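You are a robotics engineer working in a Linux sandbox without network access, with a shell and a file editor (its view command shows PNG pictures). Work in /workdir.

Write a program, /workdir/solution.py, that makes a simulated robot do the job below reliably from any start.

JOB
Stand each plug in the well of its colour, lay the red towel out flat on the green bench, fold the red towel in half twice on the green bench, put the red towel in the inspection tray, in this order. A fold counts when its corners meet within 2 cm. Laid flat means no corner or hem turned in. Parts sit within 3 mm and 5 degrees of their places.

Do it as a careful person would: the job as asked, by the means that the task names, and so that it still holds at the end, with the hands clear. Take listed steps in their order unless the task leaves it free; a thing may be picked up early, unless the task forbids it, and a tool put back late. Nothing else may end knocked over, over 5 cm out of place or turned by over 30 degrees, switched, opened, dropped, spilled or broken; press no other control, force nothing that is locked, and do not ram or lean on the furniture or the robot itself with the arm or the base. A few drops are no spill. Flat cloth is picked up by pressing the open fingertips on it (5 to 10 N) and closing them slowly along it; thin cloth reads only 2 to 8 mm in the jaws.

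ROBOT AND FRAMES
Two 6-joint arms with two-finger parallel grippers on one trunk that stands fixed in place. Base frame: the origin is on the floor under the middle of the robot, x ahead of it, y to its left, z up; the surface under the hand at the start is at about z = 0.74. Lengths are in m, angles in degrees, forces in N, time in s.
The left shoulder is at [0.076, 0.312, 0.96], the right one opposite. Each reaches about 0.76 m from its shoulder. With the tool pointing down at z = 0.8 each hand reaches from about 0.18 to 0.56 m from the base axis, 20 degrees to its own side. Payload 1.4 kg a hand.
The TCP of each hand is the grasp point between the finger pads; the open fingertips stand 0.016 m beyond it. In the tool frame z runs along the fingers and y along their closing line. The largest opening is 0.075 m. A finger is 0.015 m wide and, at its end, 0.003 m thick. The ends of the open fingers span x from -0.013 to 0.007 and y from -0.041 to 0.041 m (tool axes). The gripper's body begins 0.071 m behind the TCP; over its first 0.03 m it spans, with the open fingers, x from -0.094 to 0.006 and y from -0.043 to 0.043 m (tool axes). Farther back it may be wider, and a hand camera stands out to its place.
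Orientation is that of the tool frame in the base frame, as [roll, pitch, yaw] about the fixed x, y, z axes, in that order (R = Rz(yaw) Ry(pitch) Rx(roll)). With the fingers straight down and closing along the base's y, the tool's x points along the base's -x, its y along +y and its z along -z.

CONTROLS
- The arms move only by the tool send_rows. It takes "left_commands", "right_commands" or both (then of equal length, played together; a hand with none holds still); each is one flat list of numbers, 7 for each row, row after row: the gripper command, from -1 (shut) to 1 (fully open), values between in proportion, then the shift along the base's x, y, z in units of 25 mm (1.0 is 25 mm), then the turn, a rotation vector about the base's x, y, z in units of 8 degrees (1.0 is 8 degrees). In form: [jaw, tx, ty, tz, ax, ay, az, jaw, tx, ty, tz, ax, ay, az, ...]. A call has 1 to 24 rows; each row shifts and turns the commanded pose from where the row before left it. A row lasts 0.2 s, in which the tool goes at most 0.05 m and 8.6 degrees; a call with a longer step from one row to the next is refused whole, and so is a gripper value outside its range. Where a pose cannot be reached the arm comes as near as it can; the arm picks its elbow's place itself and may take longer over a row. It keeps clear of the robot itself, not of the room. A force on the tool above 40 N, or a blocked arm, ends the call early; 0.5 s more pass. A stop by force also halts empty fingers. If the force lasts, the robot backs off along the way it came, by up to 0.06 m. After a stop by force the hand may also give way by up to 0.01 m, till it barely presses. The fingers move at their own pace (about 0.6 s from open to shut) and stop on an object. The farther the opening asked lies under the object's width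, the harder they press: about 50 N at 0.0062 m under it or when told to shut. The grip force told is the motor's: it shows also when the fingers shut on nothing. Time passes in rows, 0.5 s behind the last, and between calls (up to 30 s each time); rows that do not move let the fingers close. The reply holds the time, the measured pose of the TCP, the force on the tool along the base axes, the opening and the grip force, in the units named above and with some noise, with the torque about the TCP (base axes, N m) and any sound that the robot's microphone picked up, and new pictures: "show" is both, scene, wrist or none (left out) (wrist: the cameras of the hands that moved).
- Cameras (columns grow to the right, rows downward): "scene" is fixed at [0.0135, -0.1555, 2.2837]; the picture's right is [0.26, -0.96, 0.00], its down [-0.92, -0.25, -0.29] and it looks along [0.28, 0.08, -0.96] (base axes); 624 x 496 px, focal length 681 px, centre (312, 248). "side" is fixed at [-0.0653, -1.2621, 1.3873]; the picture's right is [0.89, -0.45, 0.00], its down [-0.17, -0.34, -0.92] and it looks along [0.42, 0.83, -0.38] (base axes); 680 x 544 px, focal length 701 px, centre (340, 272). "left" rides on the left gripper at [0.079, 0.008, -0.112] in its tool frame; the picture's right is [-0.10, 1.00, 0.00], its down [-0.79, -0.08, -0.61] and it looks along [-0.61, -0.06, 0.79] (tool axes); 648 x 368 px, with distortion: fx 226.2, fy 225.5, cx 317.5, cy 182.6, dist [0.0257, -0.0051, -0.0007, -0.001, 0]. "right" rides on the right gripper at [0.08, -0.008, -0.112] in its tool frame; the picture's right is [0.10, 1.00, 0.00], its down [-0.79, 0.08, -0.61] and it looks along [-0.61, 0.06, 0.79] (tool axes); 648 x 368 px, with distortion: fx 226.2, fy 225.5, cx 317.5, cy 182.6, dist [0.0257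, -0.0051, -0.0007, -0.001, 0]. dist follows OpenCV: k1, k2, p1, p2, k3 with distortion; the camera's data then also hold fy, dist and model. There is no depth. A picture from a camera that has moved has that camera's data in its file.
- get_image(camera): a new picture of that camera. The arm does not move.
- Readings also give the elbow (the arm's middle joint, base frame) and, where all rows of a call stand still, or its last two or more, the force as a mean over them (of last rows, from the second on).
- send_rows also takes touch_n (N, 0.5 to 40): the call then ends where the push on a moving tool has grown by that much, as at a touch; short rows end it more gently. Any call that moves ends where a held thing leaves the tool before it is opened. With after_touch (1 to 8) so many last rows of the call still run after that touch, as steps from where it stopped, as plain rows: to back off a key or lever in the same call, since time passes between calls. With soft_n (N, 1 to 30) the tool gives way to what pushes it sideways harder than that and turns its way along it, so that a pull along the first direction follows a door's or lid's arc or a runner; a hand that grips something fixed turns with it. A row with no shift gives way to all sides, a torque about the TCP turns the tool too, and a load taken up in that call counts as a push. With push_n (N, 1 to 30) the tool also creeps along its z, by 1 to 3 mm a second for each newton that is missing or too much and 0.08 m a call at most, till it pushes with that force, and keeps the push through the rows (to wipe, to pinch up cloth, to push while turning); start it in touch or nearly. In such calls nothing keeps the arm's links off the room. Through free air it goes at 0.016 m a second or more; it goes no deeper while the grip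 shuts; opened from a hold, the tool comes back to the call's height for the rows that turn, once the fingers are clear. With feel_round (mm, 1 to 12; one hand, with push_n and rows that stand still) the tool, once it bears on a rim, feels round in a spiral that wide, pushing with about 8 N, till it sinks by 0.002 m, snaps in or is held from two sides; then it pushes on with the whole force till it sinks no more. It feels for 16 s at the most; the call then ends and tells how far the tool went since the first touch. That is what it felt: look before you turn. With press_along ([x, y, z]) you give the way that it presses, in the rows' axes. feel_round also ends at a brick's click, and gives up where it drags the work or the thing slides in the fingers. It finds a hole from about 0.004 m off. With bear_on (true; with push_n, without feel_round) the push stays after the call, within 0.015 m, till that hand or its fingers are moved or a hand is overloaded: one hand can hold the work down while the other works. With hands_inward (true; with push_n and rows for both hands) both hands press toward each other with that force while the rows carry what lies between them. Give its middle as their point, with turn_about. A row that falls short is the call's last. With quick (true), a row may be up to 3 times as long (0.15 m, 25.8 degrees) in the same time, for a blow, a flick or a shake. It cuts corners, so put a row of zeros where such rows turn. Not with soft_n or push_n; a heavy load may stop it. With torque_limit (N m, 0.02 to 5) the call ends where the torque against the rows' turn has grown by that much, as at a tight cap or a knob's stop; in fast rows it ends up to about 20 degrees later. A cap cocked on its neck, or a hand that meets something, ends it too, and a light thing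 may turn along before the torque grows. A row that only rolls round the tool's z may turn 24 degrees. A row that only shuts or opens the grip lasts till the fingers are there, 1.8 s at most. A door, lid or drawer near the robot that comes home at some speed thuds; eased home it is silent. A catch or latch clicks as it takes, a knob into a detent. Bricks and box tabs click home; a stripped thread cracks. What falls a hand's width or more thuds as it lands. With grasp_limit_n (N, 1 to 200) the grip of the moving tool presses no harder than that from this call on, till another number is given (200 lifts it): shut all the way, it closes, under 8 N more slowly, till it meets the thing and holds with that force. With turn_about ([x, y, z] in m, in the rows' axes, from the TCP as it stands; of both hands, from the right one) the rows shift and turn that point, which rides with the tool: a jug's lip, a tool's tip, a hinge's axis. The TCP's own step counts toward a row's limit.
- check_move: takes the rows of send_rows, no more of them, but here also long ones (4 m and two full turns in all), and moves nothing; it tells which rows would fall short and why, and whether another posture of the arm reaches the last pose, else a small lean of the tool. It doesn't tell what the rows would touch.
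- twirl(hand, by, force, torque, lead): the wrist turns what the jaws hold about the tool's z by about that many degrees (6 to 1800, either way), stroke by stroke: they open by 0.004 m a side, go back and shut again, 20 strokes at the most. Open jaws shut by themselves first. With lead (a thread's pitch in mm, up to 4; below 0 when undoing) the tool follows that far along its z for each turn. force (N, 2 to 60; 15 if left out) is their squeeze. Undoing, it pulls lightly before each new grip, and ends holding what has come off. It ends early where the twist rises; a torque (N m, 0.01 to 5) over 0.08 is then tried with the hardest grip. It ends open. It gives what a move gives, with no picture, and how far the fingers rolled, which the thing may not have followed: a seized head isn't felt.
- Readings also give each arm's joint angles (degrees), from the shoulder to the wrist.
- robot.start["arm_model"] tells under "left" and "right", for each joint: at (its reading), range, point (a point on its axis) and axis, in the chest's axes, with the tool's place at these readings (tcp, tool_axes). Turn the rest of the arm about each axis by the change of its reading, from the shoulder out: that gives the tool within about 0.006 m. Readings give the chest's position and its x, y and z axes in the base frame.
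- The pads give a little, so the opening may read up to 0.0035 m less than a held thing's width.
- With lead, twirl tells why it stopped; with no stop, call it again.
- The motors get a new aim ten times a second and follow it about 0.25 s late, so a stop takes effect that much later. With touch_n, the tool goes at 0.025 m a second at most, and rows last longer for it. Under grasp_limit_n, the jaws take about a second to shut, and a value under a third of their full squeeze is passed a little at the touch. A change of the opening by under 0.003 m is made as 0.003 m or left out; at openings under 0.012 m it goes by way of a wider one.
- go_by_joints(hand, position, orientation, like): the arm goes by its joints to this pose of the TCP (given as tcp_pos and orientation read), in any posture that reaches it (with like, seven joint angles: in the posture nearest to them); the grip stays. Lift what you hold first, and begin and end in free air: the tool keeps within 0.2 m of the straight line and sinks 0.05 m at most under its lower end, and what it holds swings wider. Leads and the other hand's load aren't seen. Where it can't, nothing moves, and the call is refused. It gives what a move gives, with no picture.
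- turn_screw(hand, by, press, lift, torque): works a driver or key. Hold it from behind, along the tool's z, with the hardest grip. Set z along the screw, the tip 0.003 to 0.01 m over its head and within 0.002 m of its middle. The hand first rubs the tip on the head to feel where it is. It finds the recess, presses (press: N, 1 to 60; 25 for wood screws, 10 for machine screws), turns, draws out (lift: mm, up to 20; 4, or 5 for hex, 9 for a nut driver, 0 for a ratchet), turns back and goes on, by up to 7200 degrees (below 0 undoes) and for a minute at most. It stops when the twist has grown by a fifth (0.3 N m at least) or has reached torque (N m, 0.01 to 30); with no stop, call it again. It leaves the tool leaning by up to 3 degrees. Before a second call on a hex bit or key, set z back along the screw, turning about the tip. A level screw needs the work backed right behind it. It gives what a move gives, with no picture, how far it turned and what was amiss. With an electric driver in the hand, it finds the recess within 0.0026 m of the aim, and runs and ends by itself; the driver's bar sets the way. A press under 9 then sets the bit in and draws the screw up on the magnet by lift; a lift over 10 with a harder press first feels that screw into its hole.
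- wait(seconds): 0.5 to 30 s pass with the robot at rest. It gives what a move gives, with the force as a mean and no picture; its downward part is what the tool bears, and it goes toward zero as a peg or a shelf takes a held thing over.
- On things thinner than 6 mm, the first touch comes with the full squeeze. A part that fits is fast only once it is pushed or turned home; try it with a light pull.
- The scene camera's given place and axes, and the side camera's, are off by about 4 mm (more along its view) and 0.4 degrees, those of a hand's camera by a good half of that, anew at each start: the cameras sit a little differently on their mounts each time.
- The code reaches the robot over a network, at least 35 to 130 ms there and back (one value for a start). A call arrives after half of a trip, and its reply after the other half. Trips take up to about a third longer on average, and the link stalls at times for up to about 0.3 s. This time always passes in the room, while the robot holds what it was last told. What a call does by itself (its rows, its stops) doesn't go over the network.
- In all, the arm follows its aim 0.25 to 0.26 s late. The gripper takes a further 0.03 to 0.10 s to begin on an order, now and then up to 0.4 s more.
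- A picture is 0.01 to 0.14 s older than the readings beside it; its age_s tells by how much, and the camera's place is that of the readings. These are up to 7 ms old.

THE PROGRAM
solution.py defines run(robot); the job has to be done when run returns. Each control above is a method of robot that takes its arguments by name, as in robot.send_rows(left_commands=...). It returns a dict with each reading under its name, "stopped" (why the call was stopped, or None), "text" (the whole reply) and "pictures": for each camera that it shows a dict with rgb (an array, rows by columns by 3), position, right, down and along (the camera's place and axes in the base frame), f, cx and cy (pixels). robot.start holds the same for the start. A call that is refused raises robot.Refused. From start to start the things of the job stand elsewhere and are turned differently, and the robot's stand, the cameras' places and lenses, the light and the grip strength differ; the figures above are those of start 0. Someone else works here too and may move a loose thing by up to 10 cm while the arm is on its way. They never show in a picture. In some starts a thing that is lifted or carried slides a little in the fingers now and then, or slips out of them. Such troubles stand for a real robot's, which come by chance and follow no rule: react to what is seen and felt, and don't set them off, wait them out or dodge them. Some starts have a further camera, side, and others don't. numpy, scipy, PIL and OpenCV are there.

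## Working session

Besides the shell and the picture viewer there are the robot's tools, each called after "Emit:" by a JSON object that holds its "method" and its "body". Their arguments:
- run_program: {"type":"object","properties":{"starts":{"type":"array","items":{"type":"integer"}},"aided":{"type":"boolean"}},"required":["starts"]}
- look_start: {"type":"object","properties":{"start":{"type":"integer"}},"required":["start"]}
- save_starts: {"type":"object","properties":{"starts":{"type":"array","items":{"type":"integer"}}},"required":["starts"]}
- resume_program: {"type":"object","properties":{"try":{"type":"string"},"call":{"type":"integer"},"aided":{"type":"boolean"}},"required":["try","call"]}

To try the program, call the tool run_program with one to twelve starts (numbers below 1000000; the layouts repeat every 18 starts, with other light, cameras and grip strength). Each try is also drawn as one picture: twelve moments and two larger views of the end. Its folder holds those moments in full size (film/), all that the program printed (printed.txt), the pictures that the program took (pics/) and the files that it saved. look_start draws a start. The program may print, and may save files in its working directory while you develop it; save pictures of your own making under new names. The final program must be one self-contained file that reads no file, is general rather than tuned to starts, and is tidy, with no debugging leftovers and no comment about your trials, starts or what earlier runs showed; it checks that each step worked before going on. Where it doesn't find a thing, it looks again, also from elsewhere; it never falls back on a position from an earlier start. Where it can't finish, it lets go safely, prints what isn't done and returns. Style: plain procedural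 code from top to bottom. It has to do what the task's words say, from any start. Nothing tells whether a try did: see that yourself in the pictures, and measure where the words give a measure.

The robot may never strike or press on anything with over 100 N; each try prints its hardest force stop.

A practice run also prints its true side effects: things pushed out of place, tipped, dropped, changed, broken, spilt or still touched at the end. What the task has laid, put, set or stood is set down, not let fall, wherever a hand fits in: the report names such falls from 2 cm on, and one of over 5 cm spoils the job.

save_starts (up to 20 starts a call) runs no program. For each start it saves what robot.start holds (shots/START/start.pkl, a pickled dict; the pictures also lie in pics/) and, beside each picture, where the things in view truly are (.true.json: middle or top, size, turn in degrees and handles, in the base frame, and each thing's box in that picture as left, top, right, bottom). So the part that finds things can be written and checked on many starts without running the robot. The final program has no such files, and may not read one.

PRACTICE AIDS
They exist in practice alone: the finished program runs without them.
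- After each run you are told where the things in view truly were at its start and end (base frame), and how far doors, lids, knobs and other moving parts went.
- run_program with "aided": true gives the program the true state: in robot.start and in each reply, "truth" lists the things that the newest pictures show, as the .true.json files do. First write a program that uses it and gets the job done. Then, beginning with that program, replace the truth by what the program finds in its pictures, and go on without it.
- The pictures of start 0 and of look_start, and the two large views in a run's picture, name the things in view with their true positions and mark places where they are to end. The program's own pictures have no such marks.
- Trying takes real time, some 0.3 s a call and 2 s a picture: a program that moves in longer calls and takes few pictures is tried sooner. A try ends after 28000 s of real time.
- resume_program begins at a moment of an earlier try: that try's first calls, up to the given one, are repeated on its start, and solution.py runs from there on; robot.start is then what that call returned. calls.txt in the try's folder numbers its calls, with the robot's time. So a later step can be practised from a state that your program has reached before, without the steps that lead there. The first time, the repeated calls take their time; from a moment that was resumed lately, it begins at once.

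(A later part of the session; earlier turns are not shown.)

```bash
cd /workdir; cat src/70_cloth_moves.py src/72_outline.py
```

```text
# ---------------------------------------------------------------- handling cloth

def wrapped(angle):
    return (angle + np.pi) % (2 * np.pi) - np.pi


def tip(job, hand):
    place, axes = pose(job, hand)
    return place + TIP * axes[:, 2]


def tool_yaw(axes):
    return heading(axes[:, 1]) - np.pi / 2


def ground_place(point, axes):
    """Where the TCP is when the lowest part of the fingertips is at this point."""
    return point - axes @ [np.interp(axes[2, 0], [-0.15, 0.15], [0.006, -0.010]), 0, TIP]


def elbow_is_bent(q, axes):
    """A straight arm reads forces badly; the less the hand leans, the more easily it can bend the elbow by leaning."""
    return np.degrees(q[2]) > np.interp(-axes[2, 2], [0.3, 0.75, 1.0], [34, 48, 58])


def pinch_holds(job, around, hand, spots, leans=(0, 12, 24, 36, 46, 54, -15, -30)):
    """Ways for a hand to pinch cloth, the best first. Each spot gives a point, the heading that the jaws close along,
    their opening and a cost."""
    holds = []
    on_bench = [spot for spot in spots
                if np.all((np.abs(spot.point) + np.abs(direction(spot.closing)) * spot.opening / 2)[:2] < BENCH_HALF - 0.004)]
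    for spot, side in itertools.product(on_bench, (-90, 90)):
        yaw, ways = spot.closing + np.radians(side), []
        for lean in leans:
            axes = tool_axes(yaw, np.radians(lean))
            place = ground_place(spot.point + 0.003 * EZ, axes)
            cost = pose_cost(job, around, hand, place, axes) + (lean / 18) ** 2 + spot.cost
            cost += 5 * (not elbow_is_bent(motor_joints(job, hand, place + 0.03 * EZ, axes), axes))
            ways.append(Record(**{**vars(spot), "cost": cost}, hand=hand, yaw=yaw, axes=axes))
        holds.append(min(ways, key=lambda way: way.cost))
    return sorted((hold for hold in holds if hold.cost < np.inf), key=lambda hold: hold.cost)


def corner_holds(job, around, hand, corner, top_only=False):
    """Ways to pinch the very tip of a corner: one finger pins it, the other sweeps it up from the bench.
    With both fingers on the cloth, they take its top layer only."""
    spots = []
    for turn in np.radians([0, -22, 22, -45, 45]):
        closing = direction(heading(corner.inward) + turn)
        middle = 0.012 * corner.inward + 0.015 * closing if top_only else 0.023 * corner.inward + (0.007 * abs(turn) - 0.015) * closing
        spots.append(Record(point=corner.tip + middle, closing=heading(closing), opening=0.030, cost=(turn / 0.6) ** 2, corner=corner,
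                            creep=0.6 * closing, dip=0.0 if top_only else 0.04))
    return pinch_holds(job, around, hand, spots)


def press(job, poses, push):
    """Bring the fingertips of one hand or of both from close above to these poses, and press them down."""
    above = {hand: [(place + 0.02 * EZ, axes)] for hand, (place, axes) in poses.items()}
    move(job, above, speed=0.08, rest=1)
    for hand in poses:
        settle(job, hand, *above[hand][0])
    move(job, {hand: [(place + 0.001 * EZ, axes)] for hand, (place, axes) in poses.items()}, speed=0.04, touch_n=TOUCH)
    send(job, {hand: [[jaw(job, hand), 0, 0, 0, 0, 0, 0]] * 4 for hand in poses}, push_n=push, press_along=[0, 0, -1])


def rub(job, hands, opening, creep=np.zeros(3), squeeze=FULL_SQUEEZE):
    """Close or open the jaws slowly while the fingertips press on the cloth; the hand creeps with them by so much
    for each unit that they close."""
    for hand in hands:
        job.arms[hand].opening, job.arms[hand].least_width = opening, -1.0
    for _ in range(4):
        now = max(job.reply[hand + "_grip_width"] for hand in hands)
        widths = np.r_[np.arange(now, max(opening, 0.0125), 0.015 if opening > now else -0.006), [opening] * (1 if opening > now else 3)]
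        rows = [[2 * width / FULL_OPEN - 1, *job.frame @ creep * -closed / 0.025, 0, 0, 0]
                for width, closed in zip(widths[1:], np.diff(widths))]
        if send(job, {hand: rows for hand in hands}, push_n=FIRM_PUSH, press_along=[0, 0, -1], grasp_limit_n=squeeze) or now < 0.0125:
            break
    [state(job, hand, "pinched", tip(job, hand)) for hand in hands]  #DEV


def rise(job, hands, by):
    move(job, {hand: [(pose(job, hand)[0] + by * EZ, pose(job, hand)[1])] for hand in hands}, speed=0.05, rest=1)


def pinch(job, hand, place, axes, creep):
    """Pinch up some cloth firmly. True if the hand has some."""
    press(job, {hand: (place, axes)}, FIRM_PUSH)
    rub(job, [hand], 0.0, creep)
    rise(job, [hand], 0.015)
    job.arms[hand].least_width = CLOTH_LEAST / 2 if job.reply[hand + "_grip_width"] > CLOTH_LEAST else -1.0
    return is_holding(job, hand)


def take_corner(job, hold, leeway=0.04):
    """Look at the place of a hold from close by, as it may have moved (by the leeway at most), and pinch it; after
    a miss, a little farther in. The hand dips so that its outer finger keeps to the bench."""
    hand, corner, offset = hold.hand, Record(**vars(hold.corner)), hold.point - hold.corner.tip
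    axes = rotation(np.cross(direction(hold.closing), EZ) * hold.dip) @ hold.axes
    for attempt, farther in enumerate((0.0, 0.003, 0.008, 0.015)):
        place = ground_place(corner.tip + offset + farther * corner.inward, axes)
        job.arms[hand].opening = hold.opening + farther / 2
        travel(job, hand, place + 0.07 * EZ, axes, height=0.06 if attempt else 0.10, rest=1)
        view = hand_view(job, hand)
        moved = corner_shift(view, corner)
        note("corner moved", moved)  #DEV
        if moved is None or length(moved) > leeway + 0.01 * (attempt > 0):
            return False
        corner.tip = corner.tip + moved
        if pinch(job, hand, place + moved - at_height(drift(job, hand, view), 0.0), axes, hold.creep):
            hold.point = corner.tip + offset + farther * corner.inward
            return True
    return False


def body_height(job, hand, q):
    """How far the arm and the hand, but for its fingers, stay above the bench."""
    middles, radii = arm_balls(job, hand, q, 0.01)
    return (middles[:, 2] - radii)[10:].min()


def eased(job, hand, point, axes):
    """The pose with the fingertips at this point, leant from these axes no more than the arm's reach asks; or None."""
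    across = np.cross(direction(heading(point - arm_base(job, hand))), EZ)
    leans = [across * lean for lean in range(-72, 125, 4)] + [job.frame[1] * lean for lean in range(4, 45, 4)]
    for lean in sorted(leans, key=length):
        leant = rotation(np.radians(lean)) @ axes
        q = motor_joints(job, hand, point - TIP * leant[:, 2], leant)
        if slack(q) > 4 and elbow_is_bent(q, leant) and room(job, hand, q, 0.01) > 0.008 and body_height(job, hand, q) > 0.012:
            return point - TIP * leant[:, 2], leant
    return None


def upright(job, hand, point, yaw=None):
    """A key for tip_paths: the fingers point down at this point, and are turned as near to a yaw as the wrist allows."""
    out = heading(point - arm_base(job, hand))
    return np.asarray(point, float), tool_axes(out if yaw is None else out + np.clip(wrapped(yaw - out), -1.9, 1.9))


def arms_meet(job, joints):
    """Whether two arms with shut jaws come too close while they go in step through these joint angles."""
    return len(joints) == 2 and any(arm_gap(*(arm_balls(job, hand, q, 0.01) for hand, q in zip(joints, qs))) < 0.003
                                    for qs in zip(*joints.values()))


def tip_paths(job, keys, starts=None):
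    """Poses that lead the fingertips of hands in step and in straight lines through keys (a point and the wanted axes);
    None if that cannot be done."""
    stops = {}
    for hand in keys:
        poses = [starts[hand] if starts else pose(job, hand)] + [eased(job, hand, *key) for key in keys[hand]]
        if any(stop is None for stop in poses):
            return None
        stops[hand] = np.array([np.r_[place + TIP * axes[:, 2], motor_joints(job, hand, place, axes)] for place, axes in poses])
    if arms_meet(job, {hand: rows[1:, 3:] for hand, rows in stops.items()}):
        return None
    spans = np.max([np.maximum(length(steps[:, :3]) / 0.029, np.abs(steps[:, 3:]).max(1) / 0.13)
                    for steps in (np.diff(rows, axis=0) for rows in stops.values())], 0)
    paths = {hand: [eased(job, hand, row[:3], true_pose(job, hand, row[3:])[1])
                    for a, b, span in zip(rows, rows[1:], spans) for row in np.linspace(a, b, 2 + int(span))[1:]]
             for hand, rows in stops.items()}
    if any(step is None for path in paths.values() for step in path):
        return None
    return None if arms_meet(job, {hand: [motor_joints(job, hand, *step) for step in paths[hand]] for hand in paths}) else paths


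def lead(job, keys, **options):
    paths = tip_paths(job, keys)
    if paths is None:
        raise Trouble("the towel cannot be led that way")
    return move(job, paths, **options)


def let_go(job, hands=HANDS):
    """Lower what the hands hold to the bench, open the jaws gently and rise clear of the cloth."""
    for hand in hands:
        if is_holding(job, hand) and tip(job, hand)[2] > 0.06:
            go_vertically(job, hand, 0.05)
    shut = [hand for hand in hands if job.reply[hand + "_grip_width"] < 0.015]
    if shut:
        set_jaws(job, shut, 0.03, rows=3)
    for hand in hands:
        if tip(job, hand)[2] < 0.09:
            go_vertically(job, hand, 0.10)


def go_vertically(job, hand, height):
    place, axes = pose(job, hand)
    goal = at_height(tip(job, hand), height)
    move(job, tip_paths(job, {hand: [(goal, axes)]}) or {hand: [(goal - TIP * axes[:, 2], axes)]}, speed=0.08)


# ---------------------------------------------------------------- the towel's outline

def towel_in(view, z=0.004):
    """What a view shows of the towel: the places that it covers, its outline (anticlockwise), middle and area; or None."""
    red = (top_view(view, view.red, z) > 0.5) & (top_view(view, view.hidden, z) < 0.5)
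    parts = blobs(grown(shrunk(grown(red, 1), 2), 1))
    if not parts or parts[0].sum() * CELL ** 2 < 0.002:
        return None
    covered = ndimage.binary_fill_holes(parts[0])
    points = at_height(map_place(np.argwhere(covered)), 0.0)
    border = cv2.findContours(covered.astype(np.uint8), cv2.RETR_EXTERNAL, cv2.CHAIN_APPROX_NONE)[0][0][:, 0, ::-1]
    return Record(covered=covered, points=points, outline=at_height(map_place(border), 0.0),
                  middle=points.mean(0), area=len(points) * CELL ** 2)


def corner_near(towel, end):
    """A tip of the outline, the way inward from it, and the angle that the towel fills round it."""
    near = towel.points[length(towel.points - end) < 0.045]
    return Record(tip=end, inward=unit(near.mean(0) - end), angle=2 * len(near) * CELL ** 2 / 0.045 ** 2)


def outermost(towel, outward):
    out = towel.outline @ outward
    end = towel.outline[np.argmax(out)]
    return corner_near(towel, towel.outline[(out > out.max() - 0.002) & (length(towel.outline - end) < 0.01)].mean(0))


def corner_shift(view, corner):
    """How far from its known place a close view shows a corner; None if it doesn't show it."""
    steps = np.arange(-0.05, 0.05, 0.001)
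    points = corner.tip + at_height(np.stack(np.meshgrid(steps, steps), -1), 0.003)
    pixels = project(view, points)
    red = shrunk((sample(view.red, pixels) > 0.35) & (sample(view.hidden, pixels) < 0.5) & in_picture(view, pixels), 1)
    offsets = at_height(points[red] - corner.tip, 0.0)
    if len(offsets) < 100:
        return None
    out = -offsets @ corner.inward - 0.25 * np.abs(offsets @ np.cross(EZ, corner.inward))
    moved = offsets[out > out.max() - 0.002].mean(0)
    return moved - 0.001 * corner.inward if length(moved) < 0.04 else None


def outline_corners(towel):
    """The tips of the outline, anticlockwise."""
    corners = []
    for corner in sorted((outermost(towel, direction(angle)) for angle in np.radians(np.arange(0, 360, 15))), key=lambda corner: corner.angle):
        if all(length(corner.tip - other.tip) > 0.035 for other in corners):
            corners.append(corner)
    return sorted(corners, key=lambda corner: heading(corner.tip - towel.middle))


def hems(towel):
    """Pairs of tips that may be the two ends of one side of the towel, with the towel on the left of the way from
    the first to the second; the likeliest first. The far one is best: it trailed when the towel was laid out."""
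    found = []
    for first, second in itertools.permutations(outline_corners(towel), 2):
        span, along = length(second.tip - first.tip), unit(second.tip - first.tip)
        beyond = np.max((towel.outline - first.tip) @ np.cross(along, EZ))
        chord = np.linspace(first.tip, second.tip, 12)
        wavy = length(chord[:, None] - towel.outline).min(1).max()
        if 0.24 < span < 0.38 and beyond < 0.035 and wavy < 0.045:
            blunt = sum((max(np.degrees(corner.angle) - 105, 0) / 15) ** 2 + (max(75 - np.degrees(corner.angle), 0) / 30) ** 2
                        for corner in (first, second))
            short = (max(TOWEL_SIDE - 0.015 - span, 0) / 0.03) ** 2
            found.append(Record(cost=blunt + short + (max(beyond, wavy) / 0.025) ** 2 + 1.5 * (1 - along[1]), ends=(first, second)))
    return sorted(found, key=lambda hem: hem.cost)


def four_corners(towel):
    """The corners (anticlockwise) of a towel that lies about as a rectangle. Beside its tip, each has the place where
    the lines of its two sides meet."""
    middle, short, long, yaw = bounding_rectangle(towel.outline)
    offsets, lines = towel.outline - at_height(middle, 0.0), []
    for side in range(4):
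        out, along = direction(yaw + side * np.pi / 2), direction(yaw + (side + 1) * np.pi / 2)
        near = (np.abs(offsets @ along) < 0.38 * (long, short)[side % 2]) & (offsets @ out > 0)
        slope, reach = np.polyfit(offsets[near] @ along, offsets[near] @ out + CELL / 2, 1) if near.sum() > 4 else (0.0, 0.0)
        lines.append(np.r_[(out - slope * along)[:2], reach])
    corners = []
    for side in range(4):
        pair, outward = np.array([lines[side - 1], lines[side]]), direction(yaw + (side - 0.5) * np.pi / 2)
        meeting = at_height(middle + np.linalg.lstsq(pair[:, :2], pair[:, 2], rcond=None)[0], 0.0)
        corners.append(Record(tip=outermost(towel, outward).tip, inward=-outward, meeting=meeting))
    return corners


def sides_of(towel):
    """The near, right, far and left side of a towel that lies about as a rectangle: the middle, the way inward and the length."""
    corners = four_corners(towel)
    sides = [Record(tip=(a.meeting + b.meeting) / 2, inward=unit(np.cross(EZ, b.meeting - a.meeting)), span=length(b.meeting - a.meeting))
             for a, b in zip(corners, corners[1:] + corners[:1])]
    near = int(np.argmax([side.inward[0] for side in sides]))
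    return sides[near:] + sides[:near]


def fills_rectangle(towel):
    _, short, long, _ = bounding_rectangle(towel.outline)
    return towel.area > 0.82 * short * long


def has_shape(towel, folds, leeway=0.0):
    """Whether the outline is that of the towel laid flat and folded in half so many times."""
    if not fills_rectangle(towel):
        return False
    spans = np.sort([side.span for side in sides_of(towel)])
    missing = max((corner.tip - corner.meeting) @ corner.inward for corner in four_corners(towel))
    note("SHAPE", folds, round(towel.area / TOWEL_SIDE ** 2, 3), spans * 1000, missing * 1000)  #DEV
    over = spans - TOWEL_SIDE * np.where(np.arange(4) < 2 * folds, 0.5, 1.0)
    return (over.min() > -0.015 and over.max() < 0.012 + 0.004 * folds and missing < 0.0125 + 0.004 * folds + leeway
            and towel.area > (0.955 - 0.04 * folds) * TOWEL_SIDE ** 2 / 2 ** folds)


def shows_towel(view, towel):
    """Whether a hand's view shows the towel where it was."""
    near = length(map_points()[..., :2] - view.tool[0][:2]) < 0.16
    seen = near & (top_view(view, 1 - view.hidden, 0.006) > 0.99)
    wrong = seen & ((top_view(view, view.red, 0.010) > 0.3) & ~grown(towel.covered, 8)
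                    | (top_view(view, view.bench) > 0.5) & shrunk(towel.covered, 6))
    note("  wrong", round(wrong.sum() * CELL ** 2 * 1e4, 1))  #DEV
    return wrong.sum() * CELL ** 2 < 0.0015


def find_towel(job):
    """The towel as the scene camera shows it, or else as a hand's camera does."""
    towel = towel_in(look_at_bench(job))
    towel_truth(job, "look"); side_shot(job)  #DEV
    for x, y in itertools.product((-0.25, 0.0), (0.0, 0.3, -0.3)):
        point = None if towel else next(viewpoints(job, np.array([x, y, 0.0])), None)
        if point:
            travel(job, point.hand, point.place, point.axes, rest=1)
            towel = towel_in(scene_view(job)) or towel_in(hand_view(job, point.hand))
    if towel is None:
        raise Trouble("the towel was not found")
    return towel
```

```bash
cd /workdir; cat src/74_spread.py
```

```text
# ---------------------------------------------------------------- spreading the towel

def between_arms(job):
    return (arm_base(job, "left") + arm_base(job, "right")) / 2


def lay_lane(job, span):
    """The far and the near end of the free way along which a towel of this width is laid out."""
    y = np.clip(between_arms(job)[1], job.rack[1] + TRAY_HALF + 0.055 + span / 2, BENCH_HALF[1] - 0.04 - span / 2)
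    xs = np.arange(-BENCH_HALF[0] + 0.035, 0.08, 0.005)
    lines = np.stack(np.meshgrid(xs, y + np.linspace(-0.5, 0.5, 5) * span, 0.07, indexing="ij"), -1).reshape(len(xs), -1, 3)
    gaps = fixed_distance(job, lines).min(1)
    return np.array([xs[gaps > 0.03][-1], y, 0.0]), np.array([xs[gaps > 0.048][0], y, 0.0])


def lay_stops(job, span):
    """The way of the middle between two hands that hang the towel up and lay it out toward the robot.
    Held by a hem it is as deep as it is wide; held across, the wider it is the less deep."""
    depth = min(TOWEL_SIDE - 0.008, 0.12 / span)
    far, near = lay_lane(job, span)
    far[0] = min(far[0], near[0] + max(depth + 0.06, 0.32))
    down = max(near[0] + 0.03, far[0] - 0.06 - 1.2 * depth)
    return np.array([[x, near[1], z] for x, z in ((far[0], depth + 0.04), (far[0], depth + 0.008), (far[0] - 0.05, depth - 0.022),
                                                 (down, 0.045), (near[0], 0.022), (near[0], 0.006))])


def hang_keys(job, plan):
    """Keys that lift the towel from two holds and bring it to the start of its way, stretched all along."""
    left, right = (hold.point for hold in plan.holds)
    span, line = length((left - right)[:2]), heading(left - right)
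    turn, start, end = wrapped(np.pi / 2 - line), (left + right) / 2, lay_stops(job, span)[0]
    keys = {}
    for hold, side in zip(plan.holds, (0.5, -0.5)):
        keys[hold.hand] = [(at_height(hold.point, 0.04), hold.axes)]
        for share in np.linspace(0, 1, 2 + int(abs(turn) / 0.25)):
            middle = at_height(start + share * (end - start), np.interp(share, [0, 0.5], [0.12, end[2]]))
            keys[hold.hand].append(upright(job, hold.hand, middle + side * span * direction(line + share * turn),
                                           plan.yaws[hold.hand] - (1 - share) * turn))
    return keys


def lay_keys(job, plan, span):
    return {hand: [upright(job, hand, middle + side * span * EY, plan.yaws[hand]) for middle in lay_stops(job, span)[1:]]
            for hand, side in zip(HANDS, (0.5, -0.5))}


def draw_taut(job):
    """Move the hands apart until the cloth between them pulls. Returns the span at which it is just straight."""
    for step in range(20):
        line = unit(tip(job, "left") - tip(job, "right"))
        send(job, {hand: [[-1, *job.frame @ line * side * 0.1, 0, 0, 0]] * 2 + [[-1, 0, 0, 0, 0, 0, 0]] * 2 for hand, side in zip(HANDS, (1, -1))})
        pulls = [-side * np.array(job.reply[hand + "_force"]) @ job.frame @ line for hand, side in zip(HANDS, (1, -1))]
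        if min(pulls) > 4:
            break
    note("  taut", step, length(tip(job, "left") - tip(job, "right")), np.array(pulls))  #DEV
    return length(tip(job, "left") - tip(job, "right")) - 0.004


def lay_out(job, plan):
    """Lift the towel by the two holds of a plan and lay it out. The hands keep hold."""
    lead(job, hang_keys(job, plan), speed=0.12, rest=1)
    keys = lay_keys(job, plan, draw_taut(job))
    side_shot(job); towel_truth(job, "hanging")  #DEV
    lead(job, keys, speed=0.10, rest=1)
    side_shot(job); towel_truth(job, "laid"); note("  tips", tip(job, "left"), tip(job, "right"))  #DEV


def plan_lay(job, choices, inside=None):
    """The best pair of holds (from a list of left and right ones) to lay the towel out by, and the yaws that they
    then take; or None. The corners of a hem are turned to face the side on which a point inside the towel lies."""
    plans, middle = [], lay_lane(job, 0.3)[1] + 0.15 * EX
    for holds in choices:
        line, span = heading(holds[0].point - holds[1].point), length(holds[0].point - holds[1].point)
        turn, yaws, cost = wrapped(np.pi / 2 - line), {}, 0.0
        for hold, side in zip(holds, (0.5, -0.5)):
            yaws[hold.hand] = hold.yaw + turn
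            if inside is not None:
                across = line + np.pi / 2 * np.sign(wrapped(heading(inside - hold.point) - line))
                yaws[hold.hand] += 0.8 * wrapped(across - hold.closing)
            possible = tool_yaw(upright(job, hold.hand, middle + side * span * EY, yaws[hold.hand])[1])
            cost += hold.cost + 4 * abs(wrapped(possible - yaws[hold.hand]))
        plans.append(Record(cost=cost + turn ** 2, holds=holds, yaws=yaws, span=span))
    for plan in sorted(plans, key=lambda plan: plan.cost)[:12]:
        starts = {hold.hand: (ground_place(hold.point, hold.axes), hold.axes) for hold in plan.holds}
        hang, lay = hang_keys(job, plan), lay_keys(job, plan, plan.span)
        if tip_paths(job, {hand: hang[hand] + lay[hand] for hand in HANDS}, starts):
            return plan
    return None


def plan_hem(job, towel, hem):
    around = surroundings(job)
    return plan_lay(job, [holds for ends in (hem.ends, hem.ends[::-1]) for holds in itertools.product(
        *(corner_holds(job, around, hand, end)[:4] for hand, end in zip(HANDS, ends)))], towel.middle)


def take_and_lay(job, plan, leeway=0.04):
    if all(take_corner(job, hold, leeway) for hold in plan.holds):
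        lay_out(job, plan)


def plan_beside(job, kept, corner, inside=None):
    """Plan to lay the towel out by a hold that one hand keeps and by a corner for the other hand."""
    axes = pose(job, kept.hand)[1]
    now = Record(hand=kept.hand, point=tip(job, kept.hand), axes=axes, yaw=tool_yaw(axes), cost=0.0,
                 closing=kept.closing + tool_yaw(axes) - kept.yaw)
    holds = corner_holds(job, surroundings(job), other_hand(kept.hand), corner, top_only=inside is not None)[:6]
    return plan_lay(job, [(now, hold) if kept.hand == "left" else (hold, now) for hold in holds], inside)


def drag_keys(job, hand, hanging):
    """Keys to hang the towel up from one hand and draw it out along the bench toward that hand's side."""
    start, way = (job.rack[1] + 0.21, 1) if hand == "left" else (min(arm_base(job, "left")[1], 0.38), -1)
    travel = min(hanging, start - job.rack[1] - 0.15) if hand == "right" else hanging
    stops = ((0.0, hanging + 0.05), (0.0, hanging), (travel - 0.07, hanging - travel + 0.08), (travel + 0.02, hanging - travel + 0.05))
    return [upright(job, hand, np.array([-0.16, start + way * gone, height])) for gone, height in stops]


def plan_drag(job, towel):
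    """The best hold to hang the towel up from one hand, or None."""
    around, holds = surroundings(job), []
    for hand in HANDS:
        keys = drag_keys(job, hand, LONGEST_HANG)
        if all(eased(job, hand, *key) for key in keys):
            effort = 5 * length(keys[0][0] - arm_base(job, hand)) + 20 * keys[-1][0][2]
            holds += [Record(**{**vars(hold), "cost": hold.cost + 1.5 * corner.angle + effort})
                      for corner in outline_corners(towel) for hold in corner_holds(job, around, hand, corner)[:1]]
    return min(holds, key=lambda hold: hold.cost, default=None)


def drag_out(job, hold):
    """Draw the towel out from one hand: its trailing end is then a corner. Returns a plan to take that too, or None."""
    hanging, plan = LONGEST_HANG, None
    for _ in range(2):
        keys, here = drag_keys(job, hold.hand, hanging), tip(job, hold.hand)
        lead(job, {hold.hand: [(here + 0.10 * EZ, pose(job, hold.hand)[1]), upright(job, hold.hand, at_height(here, hanging - 0.05)), keys[0]]}, rest=4)
        lead(job, {hold.hand: keys[1:]}, speed=0.12, rest=1)
        towel = towel_in(scene_view(job))
        towel_truth(job, "dragged")  #DEV
        if towel is None:
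            return None
        end = outermost(towel, unit(at_height(keys[0][0] - keys[-1][0], 0.0)))
        plan, hanging = plan_beside(job, hold, end), length(end.tip - tip(job, hold.hand))
        note("  end", end.tip, hanging, plan and plan.cost)  #DEV
        if hanging > LONGEST_HANG - 0.05 or (plan and plan.cost < 6):
            break
    return plan


def lay_by_ends(job, towel):
    """From any hold, find two corners next to each other and lay the towel out by them. The end that trails from
    one hand is a corner; what trails from that one and the first hold is a corner next to it."""
    hold = plan_drag(job, towel)
    if hold is None:
        raise Trouble("no edge of the towel can be reached")
    first, second = HANDS.index(hold.hand), HANDS.index(other_hand(hold.hand))
    park(job, HANDS[second], away=True)
    plan = take_corner(job, hold) and drag_out(job, hold)
    if not (plan and take_corner(job, plan.holds[second])):
        return
    lay_out(job, plan)
    let_go(job, [hold.hand])
    park(job, hold.hand, lay_lane(job, 0.4)[1] + np.array([[x, y, 0] for x in (0.1, 0.2, 0.3) for y in (-0.12, 0, 0.12)]))
    towel = towel_in(scene_view(job))
    plan = towel and plan_beside(job, plan.holds[second], outermost(towel, EX), towel.middle)
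    if plan and take_corner(job, plan.holds[first]):
        lay_out(job, plan)


def move_towel_aside(job):
    """Lift the towel off whatever it may hide, and set it down elsewhere. Returns where it lay, or None."""
    towel = towel_in(look_at_bench(job))
    hold = towel and plan_drag(job, towel)
    if not hold:
        return None
    spots = [np.array([x, y, 0.0]) for x in (-0.22, -0.08) for y in np.arange(-0.02, 0.37, 0.04)]
    ways = [[upright(job, hold.hand, at_height(spot, height)) for height in (LONGEST_HANG, 0.25, 0.05)]
            for spot in sorted(spots, key=lambda spot: -min(length(spot - towel.middle), 0.3))]
    keys = next((way for way in ways if all(eased(job, hold.hand, *key) for key in way)), None)
    park(job, other_hand(hold.hand), away=True)
    try:
        if keys and take_corner(job, hold):
            lead(job, {hold.hand: [(at_height(hold.point, 0.12), hold.axes),
                                   upright(job, hold.hand, at_height(towel.middle, LONGEST_HANG))] + keys}, speed=0.12)
    except Slipped:
        pass
    let_go(job)
    return towel.middle
```

```bash
cd /workdir; cat src/75_slide.py src/90_run.py
```

```text
# ---------------------------------------------------------------- sliding the towel along the bench

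def approach(job, towel, poses, opening):
    """Bring hands above these poses and look. Returns the poses less the arms' drift; None if the towel has moved."""
    middle, found = np.mean([place for place, _ in poses.values()], 0), {}
    for hand, (place, axes) in poses.items():
        job.arms[hand].opening = opening
        apart = unit(place - middle) * max(0.11 - length(place - middle), 0)
        travel(job, hand, place + apart + 0.06 * EZ, axes, beside=bool(found), rest=1)
        view = hand_view(job, hand)
        if not shows_towel(view, towel):
            return None
        found[hand] = place - at_height(drift(job, hand, view), 0.0), axes
    return found


def on_floor(place, axes, floor=0.0):
    """This pose, raised or lowered until the lowest part of the sliding fingertips is at the floor's height."""
    lowest = min(axes[2] @ [x, side * SLIDE_OPENING / 2, TIP] for x in (-0.010, 0.006) for side in (-1, 1))
    return at_height(place, floor - lowest), axes


def plan_slide(job, points, anchor, stops):
    """Plan for hands to press on points of the towel and slide it, so that an anchor on it goes through stops;
    each is a place and the turn since the start. None if that cannot be done."""
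    stops = np.array([np.r_[place[:2], turn] for place, turn in [(anchor, 0.0)] + stops])
    steps = np.vstack([stops[:1]] + [np.linspace(a, b, 2 + int(abs(b[2] - a[2]) / 0.25))[1:] for a, b in zip(stops, stops[1:])])
    choices = {hand: [] for hand in points}
    for hand, yaw in itertools.product(points, np.radians([0, 30, -30, 60, -60, 90, -90])):
        keys = [(at_height(step, 0.004) + rotation(EZ * step[2]) @ at_height(points[hand] - anchor, 0.0), tool_axes(yaw + step[2]))
                for step in steps]
        poses = list(itertools.takewhile(bool, (eased(job, hand, *key) for key in keys)))
        leans = np.arccos(np.minimum([-axes[2, 2] for _, axes in poses], 1))
        if len(poses) == len(keys) and leans.max() < 0.9:
            choices[hand].append(Record(cost=abs(yaw) + 3 * leans.mean() + 3 * np.ptp(leans), keys=keys, start=poses[0]))
    for ways in sorted(itertools.product(*choices.values()), key=lambda ways: sum(way.cost for way in ways))[:8]:
        starts = {hand: way.start for hand, way in zip(points, ways)}
        paths = tip_paths(job, {hand: way.keys for hand, way in zip(points, ways)}, starts)
        if paths:
            return Record(cost=sum(way.cost for way in ways), starts=starts, paths=paths)
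    return None


def glide(job, plan, poses):
    """Lead hands that were pressed down at these poses along the paths of a plan."""
    floors = {hand: pose(job, hand)[0][2] - poses[hand][0][2] for hand in poses}
    note("slide", plan.cost, floors)  #DEV
    done = move(job, {hand: [on_floor(*step, floors[hand]) for step in plan.paths[hand]] for hand in poses},
                speed=0.06, push_n=LIGHT_PUSH, press_along=[0, 0, -1])
    [state(job, hand, "slid") for hand in poses]  #DEV
    return done


def slide(job, towel, plan):
    """Carry out a plan to slide the towel; the hands stay on it. True if that was done."""
    poses = plan and approach(job, towel, {hand: on_floor(*start) for hand, start in plan.starts.items()}, SLIDE_OPENING)
    if not poses:
        return False
    press(job, poses, LIGHT_PUSH)
    return glide(job, plan, poses)


def towel_home(job):
    """Where the middle of the towel lies best while it is flat."""
    return lay_lane(job, TOWEL_SIDE)[1] + 0.16 * EX


def plan_overhang(job, towel):
    """Plan to draw the towel's near side over the edge of the bench."""
    near, _, far, _ = sides_of(towel)
    over = np.clip(TOWEL_SIDE + 0.015 - length(far.tip - near.tip), 0.05, 0.075)
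    lane, square = lay_lane(job, TOWEL_SIDE)[1], -heading(near.inward)
    middle = near.tip + (lane[0] + BENCH_HALF[0] + over) * near.inward
    aside = np.cross(EZ, near.inward) * (near.span / 2 - 0.06)
    end = np.array([lane[0], np.clip(near.tip[1], lane[1] - 0.04, lane[1] + 0.04), 0.0])
    return plan_slide(job, {"left": middle + aside, "right": middle - aside}, middle, [(end + 0.06 * EX, square), (end, square)])


def plan_pull_back(job):
    """Plan for the hands that press on the overhanging towel to pull it home by its far side."""
    points = {}
    for hand in HANDS:
        here, towel = tip(job, hand), towel_in(hand_view(job, hand))
        ahead = towel.points[np.abs(towel.points[:, 1] - here[1]) < 0.05, 0] if towel else []
        points[hand] = np.array([np.max(ahead, initial=here[0] + 0.12) - 0.045, here[1], 0.0])
    towel_truth(job, "overhang"); note("  far", points)  #DEV
    middle, square = (points["left"] + points["right"]) / 2, np.pi / 2 - heading(points["left"] - points["right"])
    return plan_slide(job, points, middle, [(towel_home(job) + (TOWEL_SIDE / 2 - 0.045) * EX, square)])


def comb(job, towel):
    """Let the near side hang over the edge of the bench, where whatever is turned in falls open, and pull it back.
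    One hand always presses on the towel, so that it cannot slide off."""
    if not slide(job, towel, plan_overhang(job, towel)):
        return
    plan = plan_pull_back(job)
    if plan is None:
        move(job, {hand: [(pose(job, hand)[0] + 0.12 * EX, pose(job, hand)[1])] for hand in HANDS},
             speed=0.06, push_n=LIGHT_PUSH, press_along=[0, 0, -1])
        return
    poses = {hand: on_floor(*start) for hand, start in plan.starts.items()}
    for hand, (place, axes) in poses.items():
        go_vertically(job, hand, 0.05)
        move(job, {hand: [(place + 0.05 * EZ, axes)]})
        press(job, {hand: (place, axes)}, LIGHT_PUSH)
    glide(job, plan, poses)


def is_spread(towel):
    """Whether the towel lies open but for a strip or a corner."""
    return towel.area > 0.7 * TOWEL_SIDE ** 2 and fills_rectangle(towel)


def plan_hem_lay(job, towel):
    plans = [(hem, plan_hem(job, towel, hem)) for hem in hems(towel)[:4] if hem.cost < 6]
    return min(((2 * hem.cost + 0.3 * plan.cost, plan) for hem, plan in plans if plan), key=lambda pair: pair[0], default=(0, None))[1]


def flatten(job):
    """Lay the towel out and comb its near hem, until it is seen to lie flat where it can be folded."""
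    combed, hem_lays = False, 0
    for attempt in range(24):
        towel = find_towel(job)
        checkpoint(job, "s%d" % DEV.calls)  #DEV
        if has_shape(towel, 0, 0.0004 * attempt) and plan_fold(job, towel, 0):
            return
        try:
            combed = is_spread(towel) and not combed
            plan = plan_hem_lay(job, towel) if not combed and hem_lays < 3 and towel.area > 0.55 * TOWEL_SIDE ** 2 else None
            note("COMB" if combed else "BY HEM" if plan else "DRAG")  #DEV
            if combed:
                comb(job, towel)
            elif plan:
                hem_lays += 1
                take_and_lay(job, plan)
            else:
                hem_lays = 0
                lay_by_ends(job, towel)
        except (Slipped, Trouble) as trouble:
            print("Starting again with the towel:", trouble)
            note("SLIPPED", repr(trouble))  #DEV
        let_go(job)
    raise Trouble("the towel would not lie flat")


# ---------------------------------------------------------------- the whole job

def unseen_plugs(job):
    """The colours of the plugs that no close look shows in their wells."""
    unseen = list(COLOURS)
    for point in itertools.islice(viewpoints(job, in_rack(job.rack, WELLS_MIDDLE)), 4):
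        travel(job, point.hand, point.place, point.axes, rest=1)
        view = hand_view(job, point.hand)
        unseen = [colour for colour in unseen if not shows_seated(job, view, colour)]
        if not unseen:
            break
    return unseen


def do_towel(job):
    """Flatten the towel, fold it and put it away; begin again from flat whenever a step has spoilt it."""
    for _ in range(8):
        flatten(job)
        try:
            if fold_and_put_away(job):
                return
            print("The towel is not as it should be; starting again from flat.")
        except (Slipped, Trouble) as trouble:
            print("Starting again with the towel:", trouble)
            let_go(job)
        note("AGAIN")  #DEV
    raise Trouble("the towel is not folded and in the tray")


def run(robot):
    robot = Spy(robot)  #DEV
    job, undone = new_job(robot), ["plugs in their wells", "towel flattened, folded twice and in the tray"]
    try:
        survey(job)
        for hand in HANDS:
            calibrate(job, hand)
        checkpoint(job, "cal")  #DEV
        seat_plugs(job)
        checkpoint(job, "plugs")  #DEV
        do_towel(job)
        undone = ["%s plug in its well" % colour for colour in unseen_plugs(job)]
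        look_at_bench(job)
    except (Trouble, Slipped, robot.Refused) as trouble:
        print("Stopped:", trouble)
        let_go(job)
    print("Not done: " + "; ".join(undone) if undone else "The job is done.")
```

```bash
cd /workdir; cat src/76_fold.py
```

```text
# ---------------------------------------------------------------- folding the towel and putting it away

# For each fold and for the way into the tray: how wide the jaws begin, where they stop, their squeeze,
# the least width of a pleat that holds all layers, and how far inside the edge it is taken.
PLEATS = (Record(opening=0.030, shut=0.0, squeeze=25, least=0.0012, inset=0.014, shift=0.002, slack=0.002),
          Record(opening=0.054, shut=0.002, squeeze=15, least=0.003, inset=0.015, shift=0.001, slack=0.004),
          Record(opening=0.056, shut=0.0, squeeze=18, least=0.006, inset=0.036, along=False, short=0.036, high=0.07, low=0.012, creep=0.0, smooth=True, slack=0.0))
LAY_TILT = np.radians(46)


def pleat_holds(job, around, hand, point, closing, opening, facing=None):
    """Ways to pinch up a pleat across a line through a point, with all leans that will do."""
    spot = Record(point=point, closing=heading(closing), facing=heading(closing if facing is None else facing), opening=opening, cost=0.0)
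    return [hold for lean in (0, 12, 22, 30, 38, 46, 54) for hold in pinch_holds(job, around, hand, [spot], [lean])]


def hold_pose(hold):
    return ground_place(hold.point, hold.axes), hold.axes


def carry_keys(holds, way, stops, tilt, slack):
    """Keys that lift a pleat to the first stop's height, turn it square to a way, and lead its middle through the stops.
    The fingers tilt to point back along the way. Two hands leave some slack between them."""
    turned = rotation(EZ * wrapped(2 * (heading(way) - holds[0].facing)) / 2)
    tips = [hold_pose(hold)[0] + TIP * hold.axes[:, 2] for hold in holds]
    middle, keys = np.mean(tips, 0), {}
    for hold, point in zip(holds, tips):
        aside = at_height(point - middle - slack / 2 * unit(point - middle), 0.0)
        keys[hold.hand] = [(at_height(middle + aside, height), hold.axes) for height in (0.04, stops[0][2])]
        keys[hold.hand] += [(stop + turned @ aside, rotation(np.cross(EZ, way) * tilt) @ turned @ hold.axes) for stop in stops]
    return keys


def best_carry(job, choices, way, stops, tilt=0.0, slack=0.0):
    """The best plan to lead a pleat through stops, from choices of holds for one hand or for both; or None."""
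    plans = []
    for holds in choices:
        keys = carry_keys(holds, way, stops, tilt, slack)
        strain = sum(ramp(reach(job, hand, point - TIP * axes[:, 2], axes), 6, -30) for hand in keys for point, axes in keys[hand][1::2])
        balls = [arm_balls(job, hold.hand, motor_joints(job, hold.hand, *hold_pose(hold)), hold.opening) for hold in holds]
        gap = arm_gap(*balls) if len(balls) == 2 else 1.0
        if gap > 0.008:
            plans.append(Record(cost=sum(hold.cost for hold in holds) + 6 * strain + 4 * ramp(gap, 0.025, 0.008),
                                holds=holds, way=way, keys=keys, starts={hold.hand: hold_pose(hold) for hold in holds}))
    for plan in sorted(plans, key=lambda plan: plan.cost)[:40]:
        plan.paths = tip_paths(job, plan.keys, plan.starts)
        if plan.paths:
            return plan
    return None


def take_pleats(job, towel, plan, pleat, creep=np.zeros(3)):
    """Pinch up the pleats of a plan gently, which keeps their layers in place. If a pleat lacks a layer, they are
    smoothed out again. True if the pleats are held."""
    poses = approach(job, towel, plan.starts, pleat.opening)
    if not poses:
        return False
    press(job, poses, FIRM_PUSH)
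    rub(job, poses, pleat.shut, creep, pleat.squeeze)
    side_shot(job, True); towel_truth(job, "pleat")  #DEV
    if all(job.reply[hand + "_grip_width"] > pleat.least for hand in poses):
        return True
    rub(job, poses, pleat.opening, creep)
    return False


def pursue(job, paths, **options):
    """Lead hands along paths. A pleat that settles in the jaws stops the call as if it were lost; go on from there."""
    for _ in range(5):
        if move(job, paths, **options) or "left the tool" not in job.reply["stopped"]:
            return
        done = np.argmin(np.sum([[length(place - pose(job, hand)[0]) for place, _ in paths[hand]] for hand in paths], 0))
        paths = {hand: path[done:] for hand, path in paths.items()}


def carry(job, plan, smooth=False):
    """Lift the pleats that the hands hold, lead them along a plan's paths and let go."""
    hands, across = list(plan.paths), np.cross(EZ, direction(plan.holds[0].closing))
    offsets = {hand: (pose(job, hand)[0] - plan.starts[hand][0]) @ across * across for hand in hands}
    heights = np.array([place[2] + TIP * axes[2, 2] for place, axes in plan.paths[hands[0]]])
    top = np.flatnonzero(heights > heights.max() - 0.002)[-1] + 1
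    for part, rest in ((slice(top), 5), (slice(top, None), 1)):
        pursue(job, {hand: [(place + offsets[hand], axes) for place, axes in plan.paths[hand][part]] for hand in hands}, speed=0.08, rest=rest)
        [state(job, hand, "  carried", tip(job, hand), np.degrees(np.arcsin(pose(job, hand)[1][:, 2] @ plan.way))) for hand in hands]  #DEV
        side_shot(job, True); towel_truth(job, "carried")  #DEV
    if smooth:
        send(job, {hand: [[jaw(job, hand), 0, 0, 0, 0, 0, 0]] * 5 for hand in hands}, push_n=FIRM_PUSH, press_along=[0, 0, -1])
        rub(job, hands, plan.holds[0].opening)
        return go_vertically(job, hands[0], 0.07)
    set_jaws(job, hands, 0.016, rows=2)
    ends = {hand: pose(job, hand) for hand in hands}
    move(job, {hand: [(place + 0.02 * plan.way + up * EZ, axes) for up in (0.012, 0.07)] for hand, (place, axes) in ends.items()}, speed=0.06)


def fold_sides(towel, folds):
    """The two sides whose middles the next fold joins, the left one first."""
    sides = sides_of(towel)
    first = 1 if folds == 0 or sides[1].span + sides[3].span > sides[0].span + sides[2].span else 0
    return sorted(sides[first::2], key=lambda side: side.inward[1])


def plan_fold(job, towel, folds):
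    """Both hands lift the towel by the line of the fold, so that it hangs in half, and lay it down toward the robot."""
    around, pleat, sides = surroundings(job), PLEATS[folds], fold_sides(towel, folds)
    ahead = unit(np.cross(sides[0].tip - sides[1].tip, EZ))
    choices = itertools.product(*(pleat_holds(job, around, hand, side.tip + pleat.inset * side.inward + pleat.shift * ahead, ahead, pleat.opening)
                                  for hand, side in zip(HANDS, sides)))
    end = np.array([max(between_arms(job)[0] + 0.255, -0.29), towel_home(job)[1], 0.0])
    depth = (TOWEL_SIDE - pleat.opening) / 2 + 0.012
    stops = ((0.24, depth + 0.03), (0.235, depth + 0.008), (0.17, depth - 0.022), (0.07, 0.05), (0.035, 0.016), (0.0, 0.012))
    return best_carry(job, choices, -EX, [at_height(end + to_go * EX, height) for to_go, height in stops], LAY_TILT, pleat.slack)


def plan_turn(job, towel):
    """Plan to turn the half towel so that its long sides lie to the left and the right, with the hems at the right."""
    ends = fold_sides(towel, 0)
    points = {hand: end.tip + 0.06 * end.inward for hand, end in zip(HANDS, ends)}
    square, middle = wrapped(np.pi / 2 - heading(ends[0].tip - ends[1].tip)), (ends[0].tip + ends[1].tip) / 2
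    plans = (plan_slide(job, points, middle, [(towel_home(job) - 0.01 * EX, square - turn)]) for turn in np.radians([90, 75, 60]))
    return next(filter(None, plans), None)


def plan_entry(job, towel):
    """Plan to bring the folded towel beside the tray, with its last fold, the near side, toward that."""
    near, _, far, _ = sides_of(towel)
    way = rotation(EZ * job.rack[2]) @ -EY
    entry = in_rack(job.rack, [TRAY_AHEAD, TRAY_HALF + 0.07, 0.0]) - TOWEL_SIDE / 4 * way
    middle, turn = (near.tip + far.tip) / 2, wrapped(heading(-way) - heading(near.inward))
    plans = [plan_slide(job, {hand: middle}, middle, [(entry - 0.03 * way, turn), (entry, turn)]) for hand in HANDS]
    return min(filter(None, plans), key=lambda plan: plan.cost, default=None)


def plan_tray(job, towel):
    """One hand takes the folded edge that faces the tray, and draws the towel in over the rim."""
    around, pleat, side = surroundings(job), PLEATS[2], sides_of(towel)[1]
    way, depth = rotation(EZ * job.rack[2]) @ -EY, 2 * (towel.middle - side.tip) @ side.inward
    end = in_rack(job.rack, [TRAY_AHEAD, 0.0, 0.0]) + (depth / 2 - pleat.short) * way
    stops = [at_height(end - back * way, z) for back, z in ((0.22, pleat.high), (0.10, pleat.high), (0.03, 0.045), (0.0, 0.028), (0.0, pleat.low))]
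    closing = np.cross(EZ, side.inward) if pleat.along else side.inward
    choices = [[hold] for hand in HANDS for hold in pleat_holds(job, around, hand, side.tip + pleat.inset * side.inward, closing, pleat.opening, side.inward)]
    return best_carry(job, choices, way, stops)


def is_in_tray(job, towel):
    local = (towel.outline - in_rack(job.rack, [TRAY_AHEAD, 0.0, 0.0])) @ rotation(EZ * job.rack[2])
    return np.abs(local).max() < TRAY_HALF + 0.004


def fold(job, towel, folds):
    plan = plan_fold(job, towel, folds)
    note("FOLD", folds, plan and (plan.cost, [(h.point, round(np.degrees(wrapped(h.yaw))), round(np.degrees(np.arccos(min(1, -h.axes[2, 2]))))) for h in plan.holds]))  #DEV
    if plan is None:
        raise Trouble("the towel cannot be folded where it lies")
    if not take_pleats(job, towel, plan, PLEATS[folds]):
        return False
    carry(job, plan)
    return True


def draw_into_tray(job, towel):
    plan = plan_tray(job, towel)
    if plan is None:
        raise Trouble("the towel cannot be drawn into the tray from where it lies")
    if not take_pleats(job, towel, plan, PLEATS[2], PLEATS[2].creep * sides_of(towel)[1].inward):
        return False
    carry(job, plan, PLEATS[2].smooth)
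    return True


def fold_and_put_away(job, first=0):
    """From flat, go through the steps for as long as the towel keeps the shape that it should have. True if it ends in the tray."""
    steps = [(0, lambda towel: fold(job, towel, 0)),
             (1, lambda towel: slide(job, towel, plan_turn(job, towel))),
             (1, lambda towel: fold(job, towel, 1)),
             (2, lambda towel: slide(job, towel, plan_entry(job, towel))),
             (2, lambda towel: draw_into_tray(job, towel))]
    for index, (folds, step) in list(enumerate(steps))[first:DEV.last]:
        for _ in range(3):
            towel = find_towel(job)
            checkpoint(job, "f%d" % index)  #DEV
            if not has_shape(towel, folds) and not (DEV.force and about_right(towel, folds)):
                return False
            done = step(towel)
            let_go(job)
            if done:
                break
        else:
            return False
    towel = find_towel(job)
    checkpoint(job, "end")  #DEV
    note("IN TRAY", is_in_tray(job, towel), (towel.middle - in_rack(job.rack, [TRAY_AHEAD, 0.0, 0.0])) * 1000)  #DEV
    return (has_shape(towel, 2) and is_in_tray(job, towel)) or DEV.force
```

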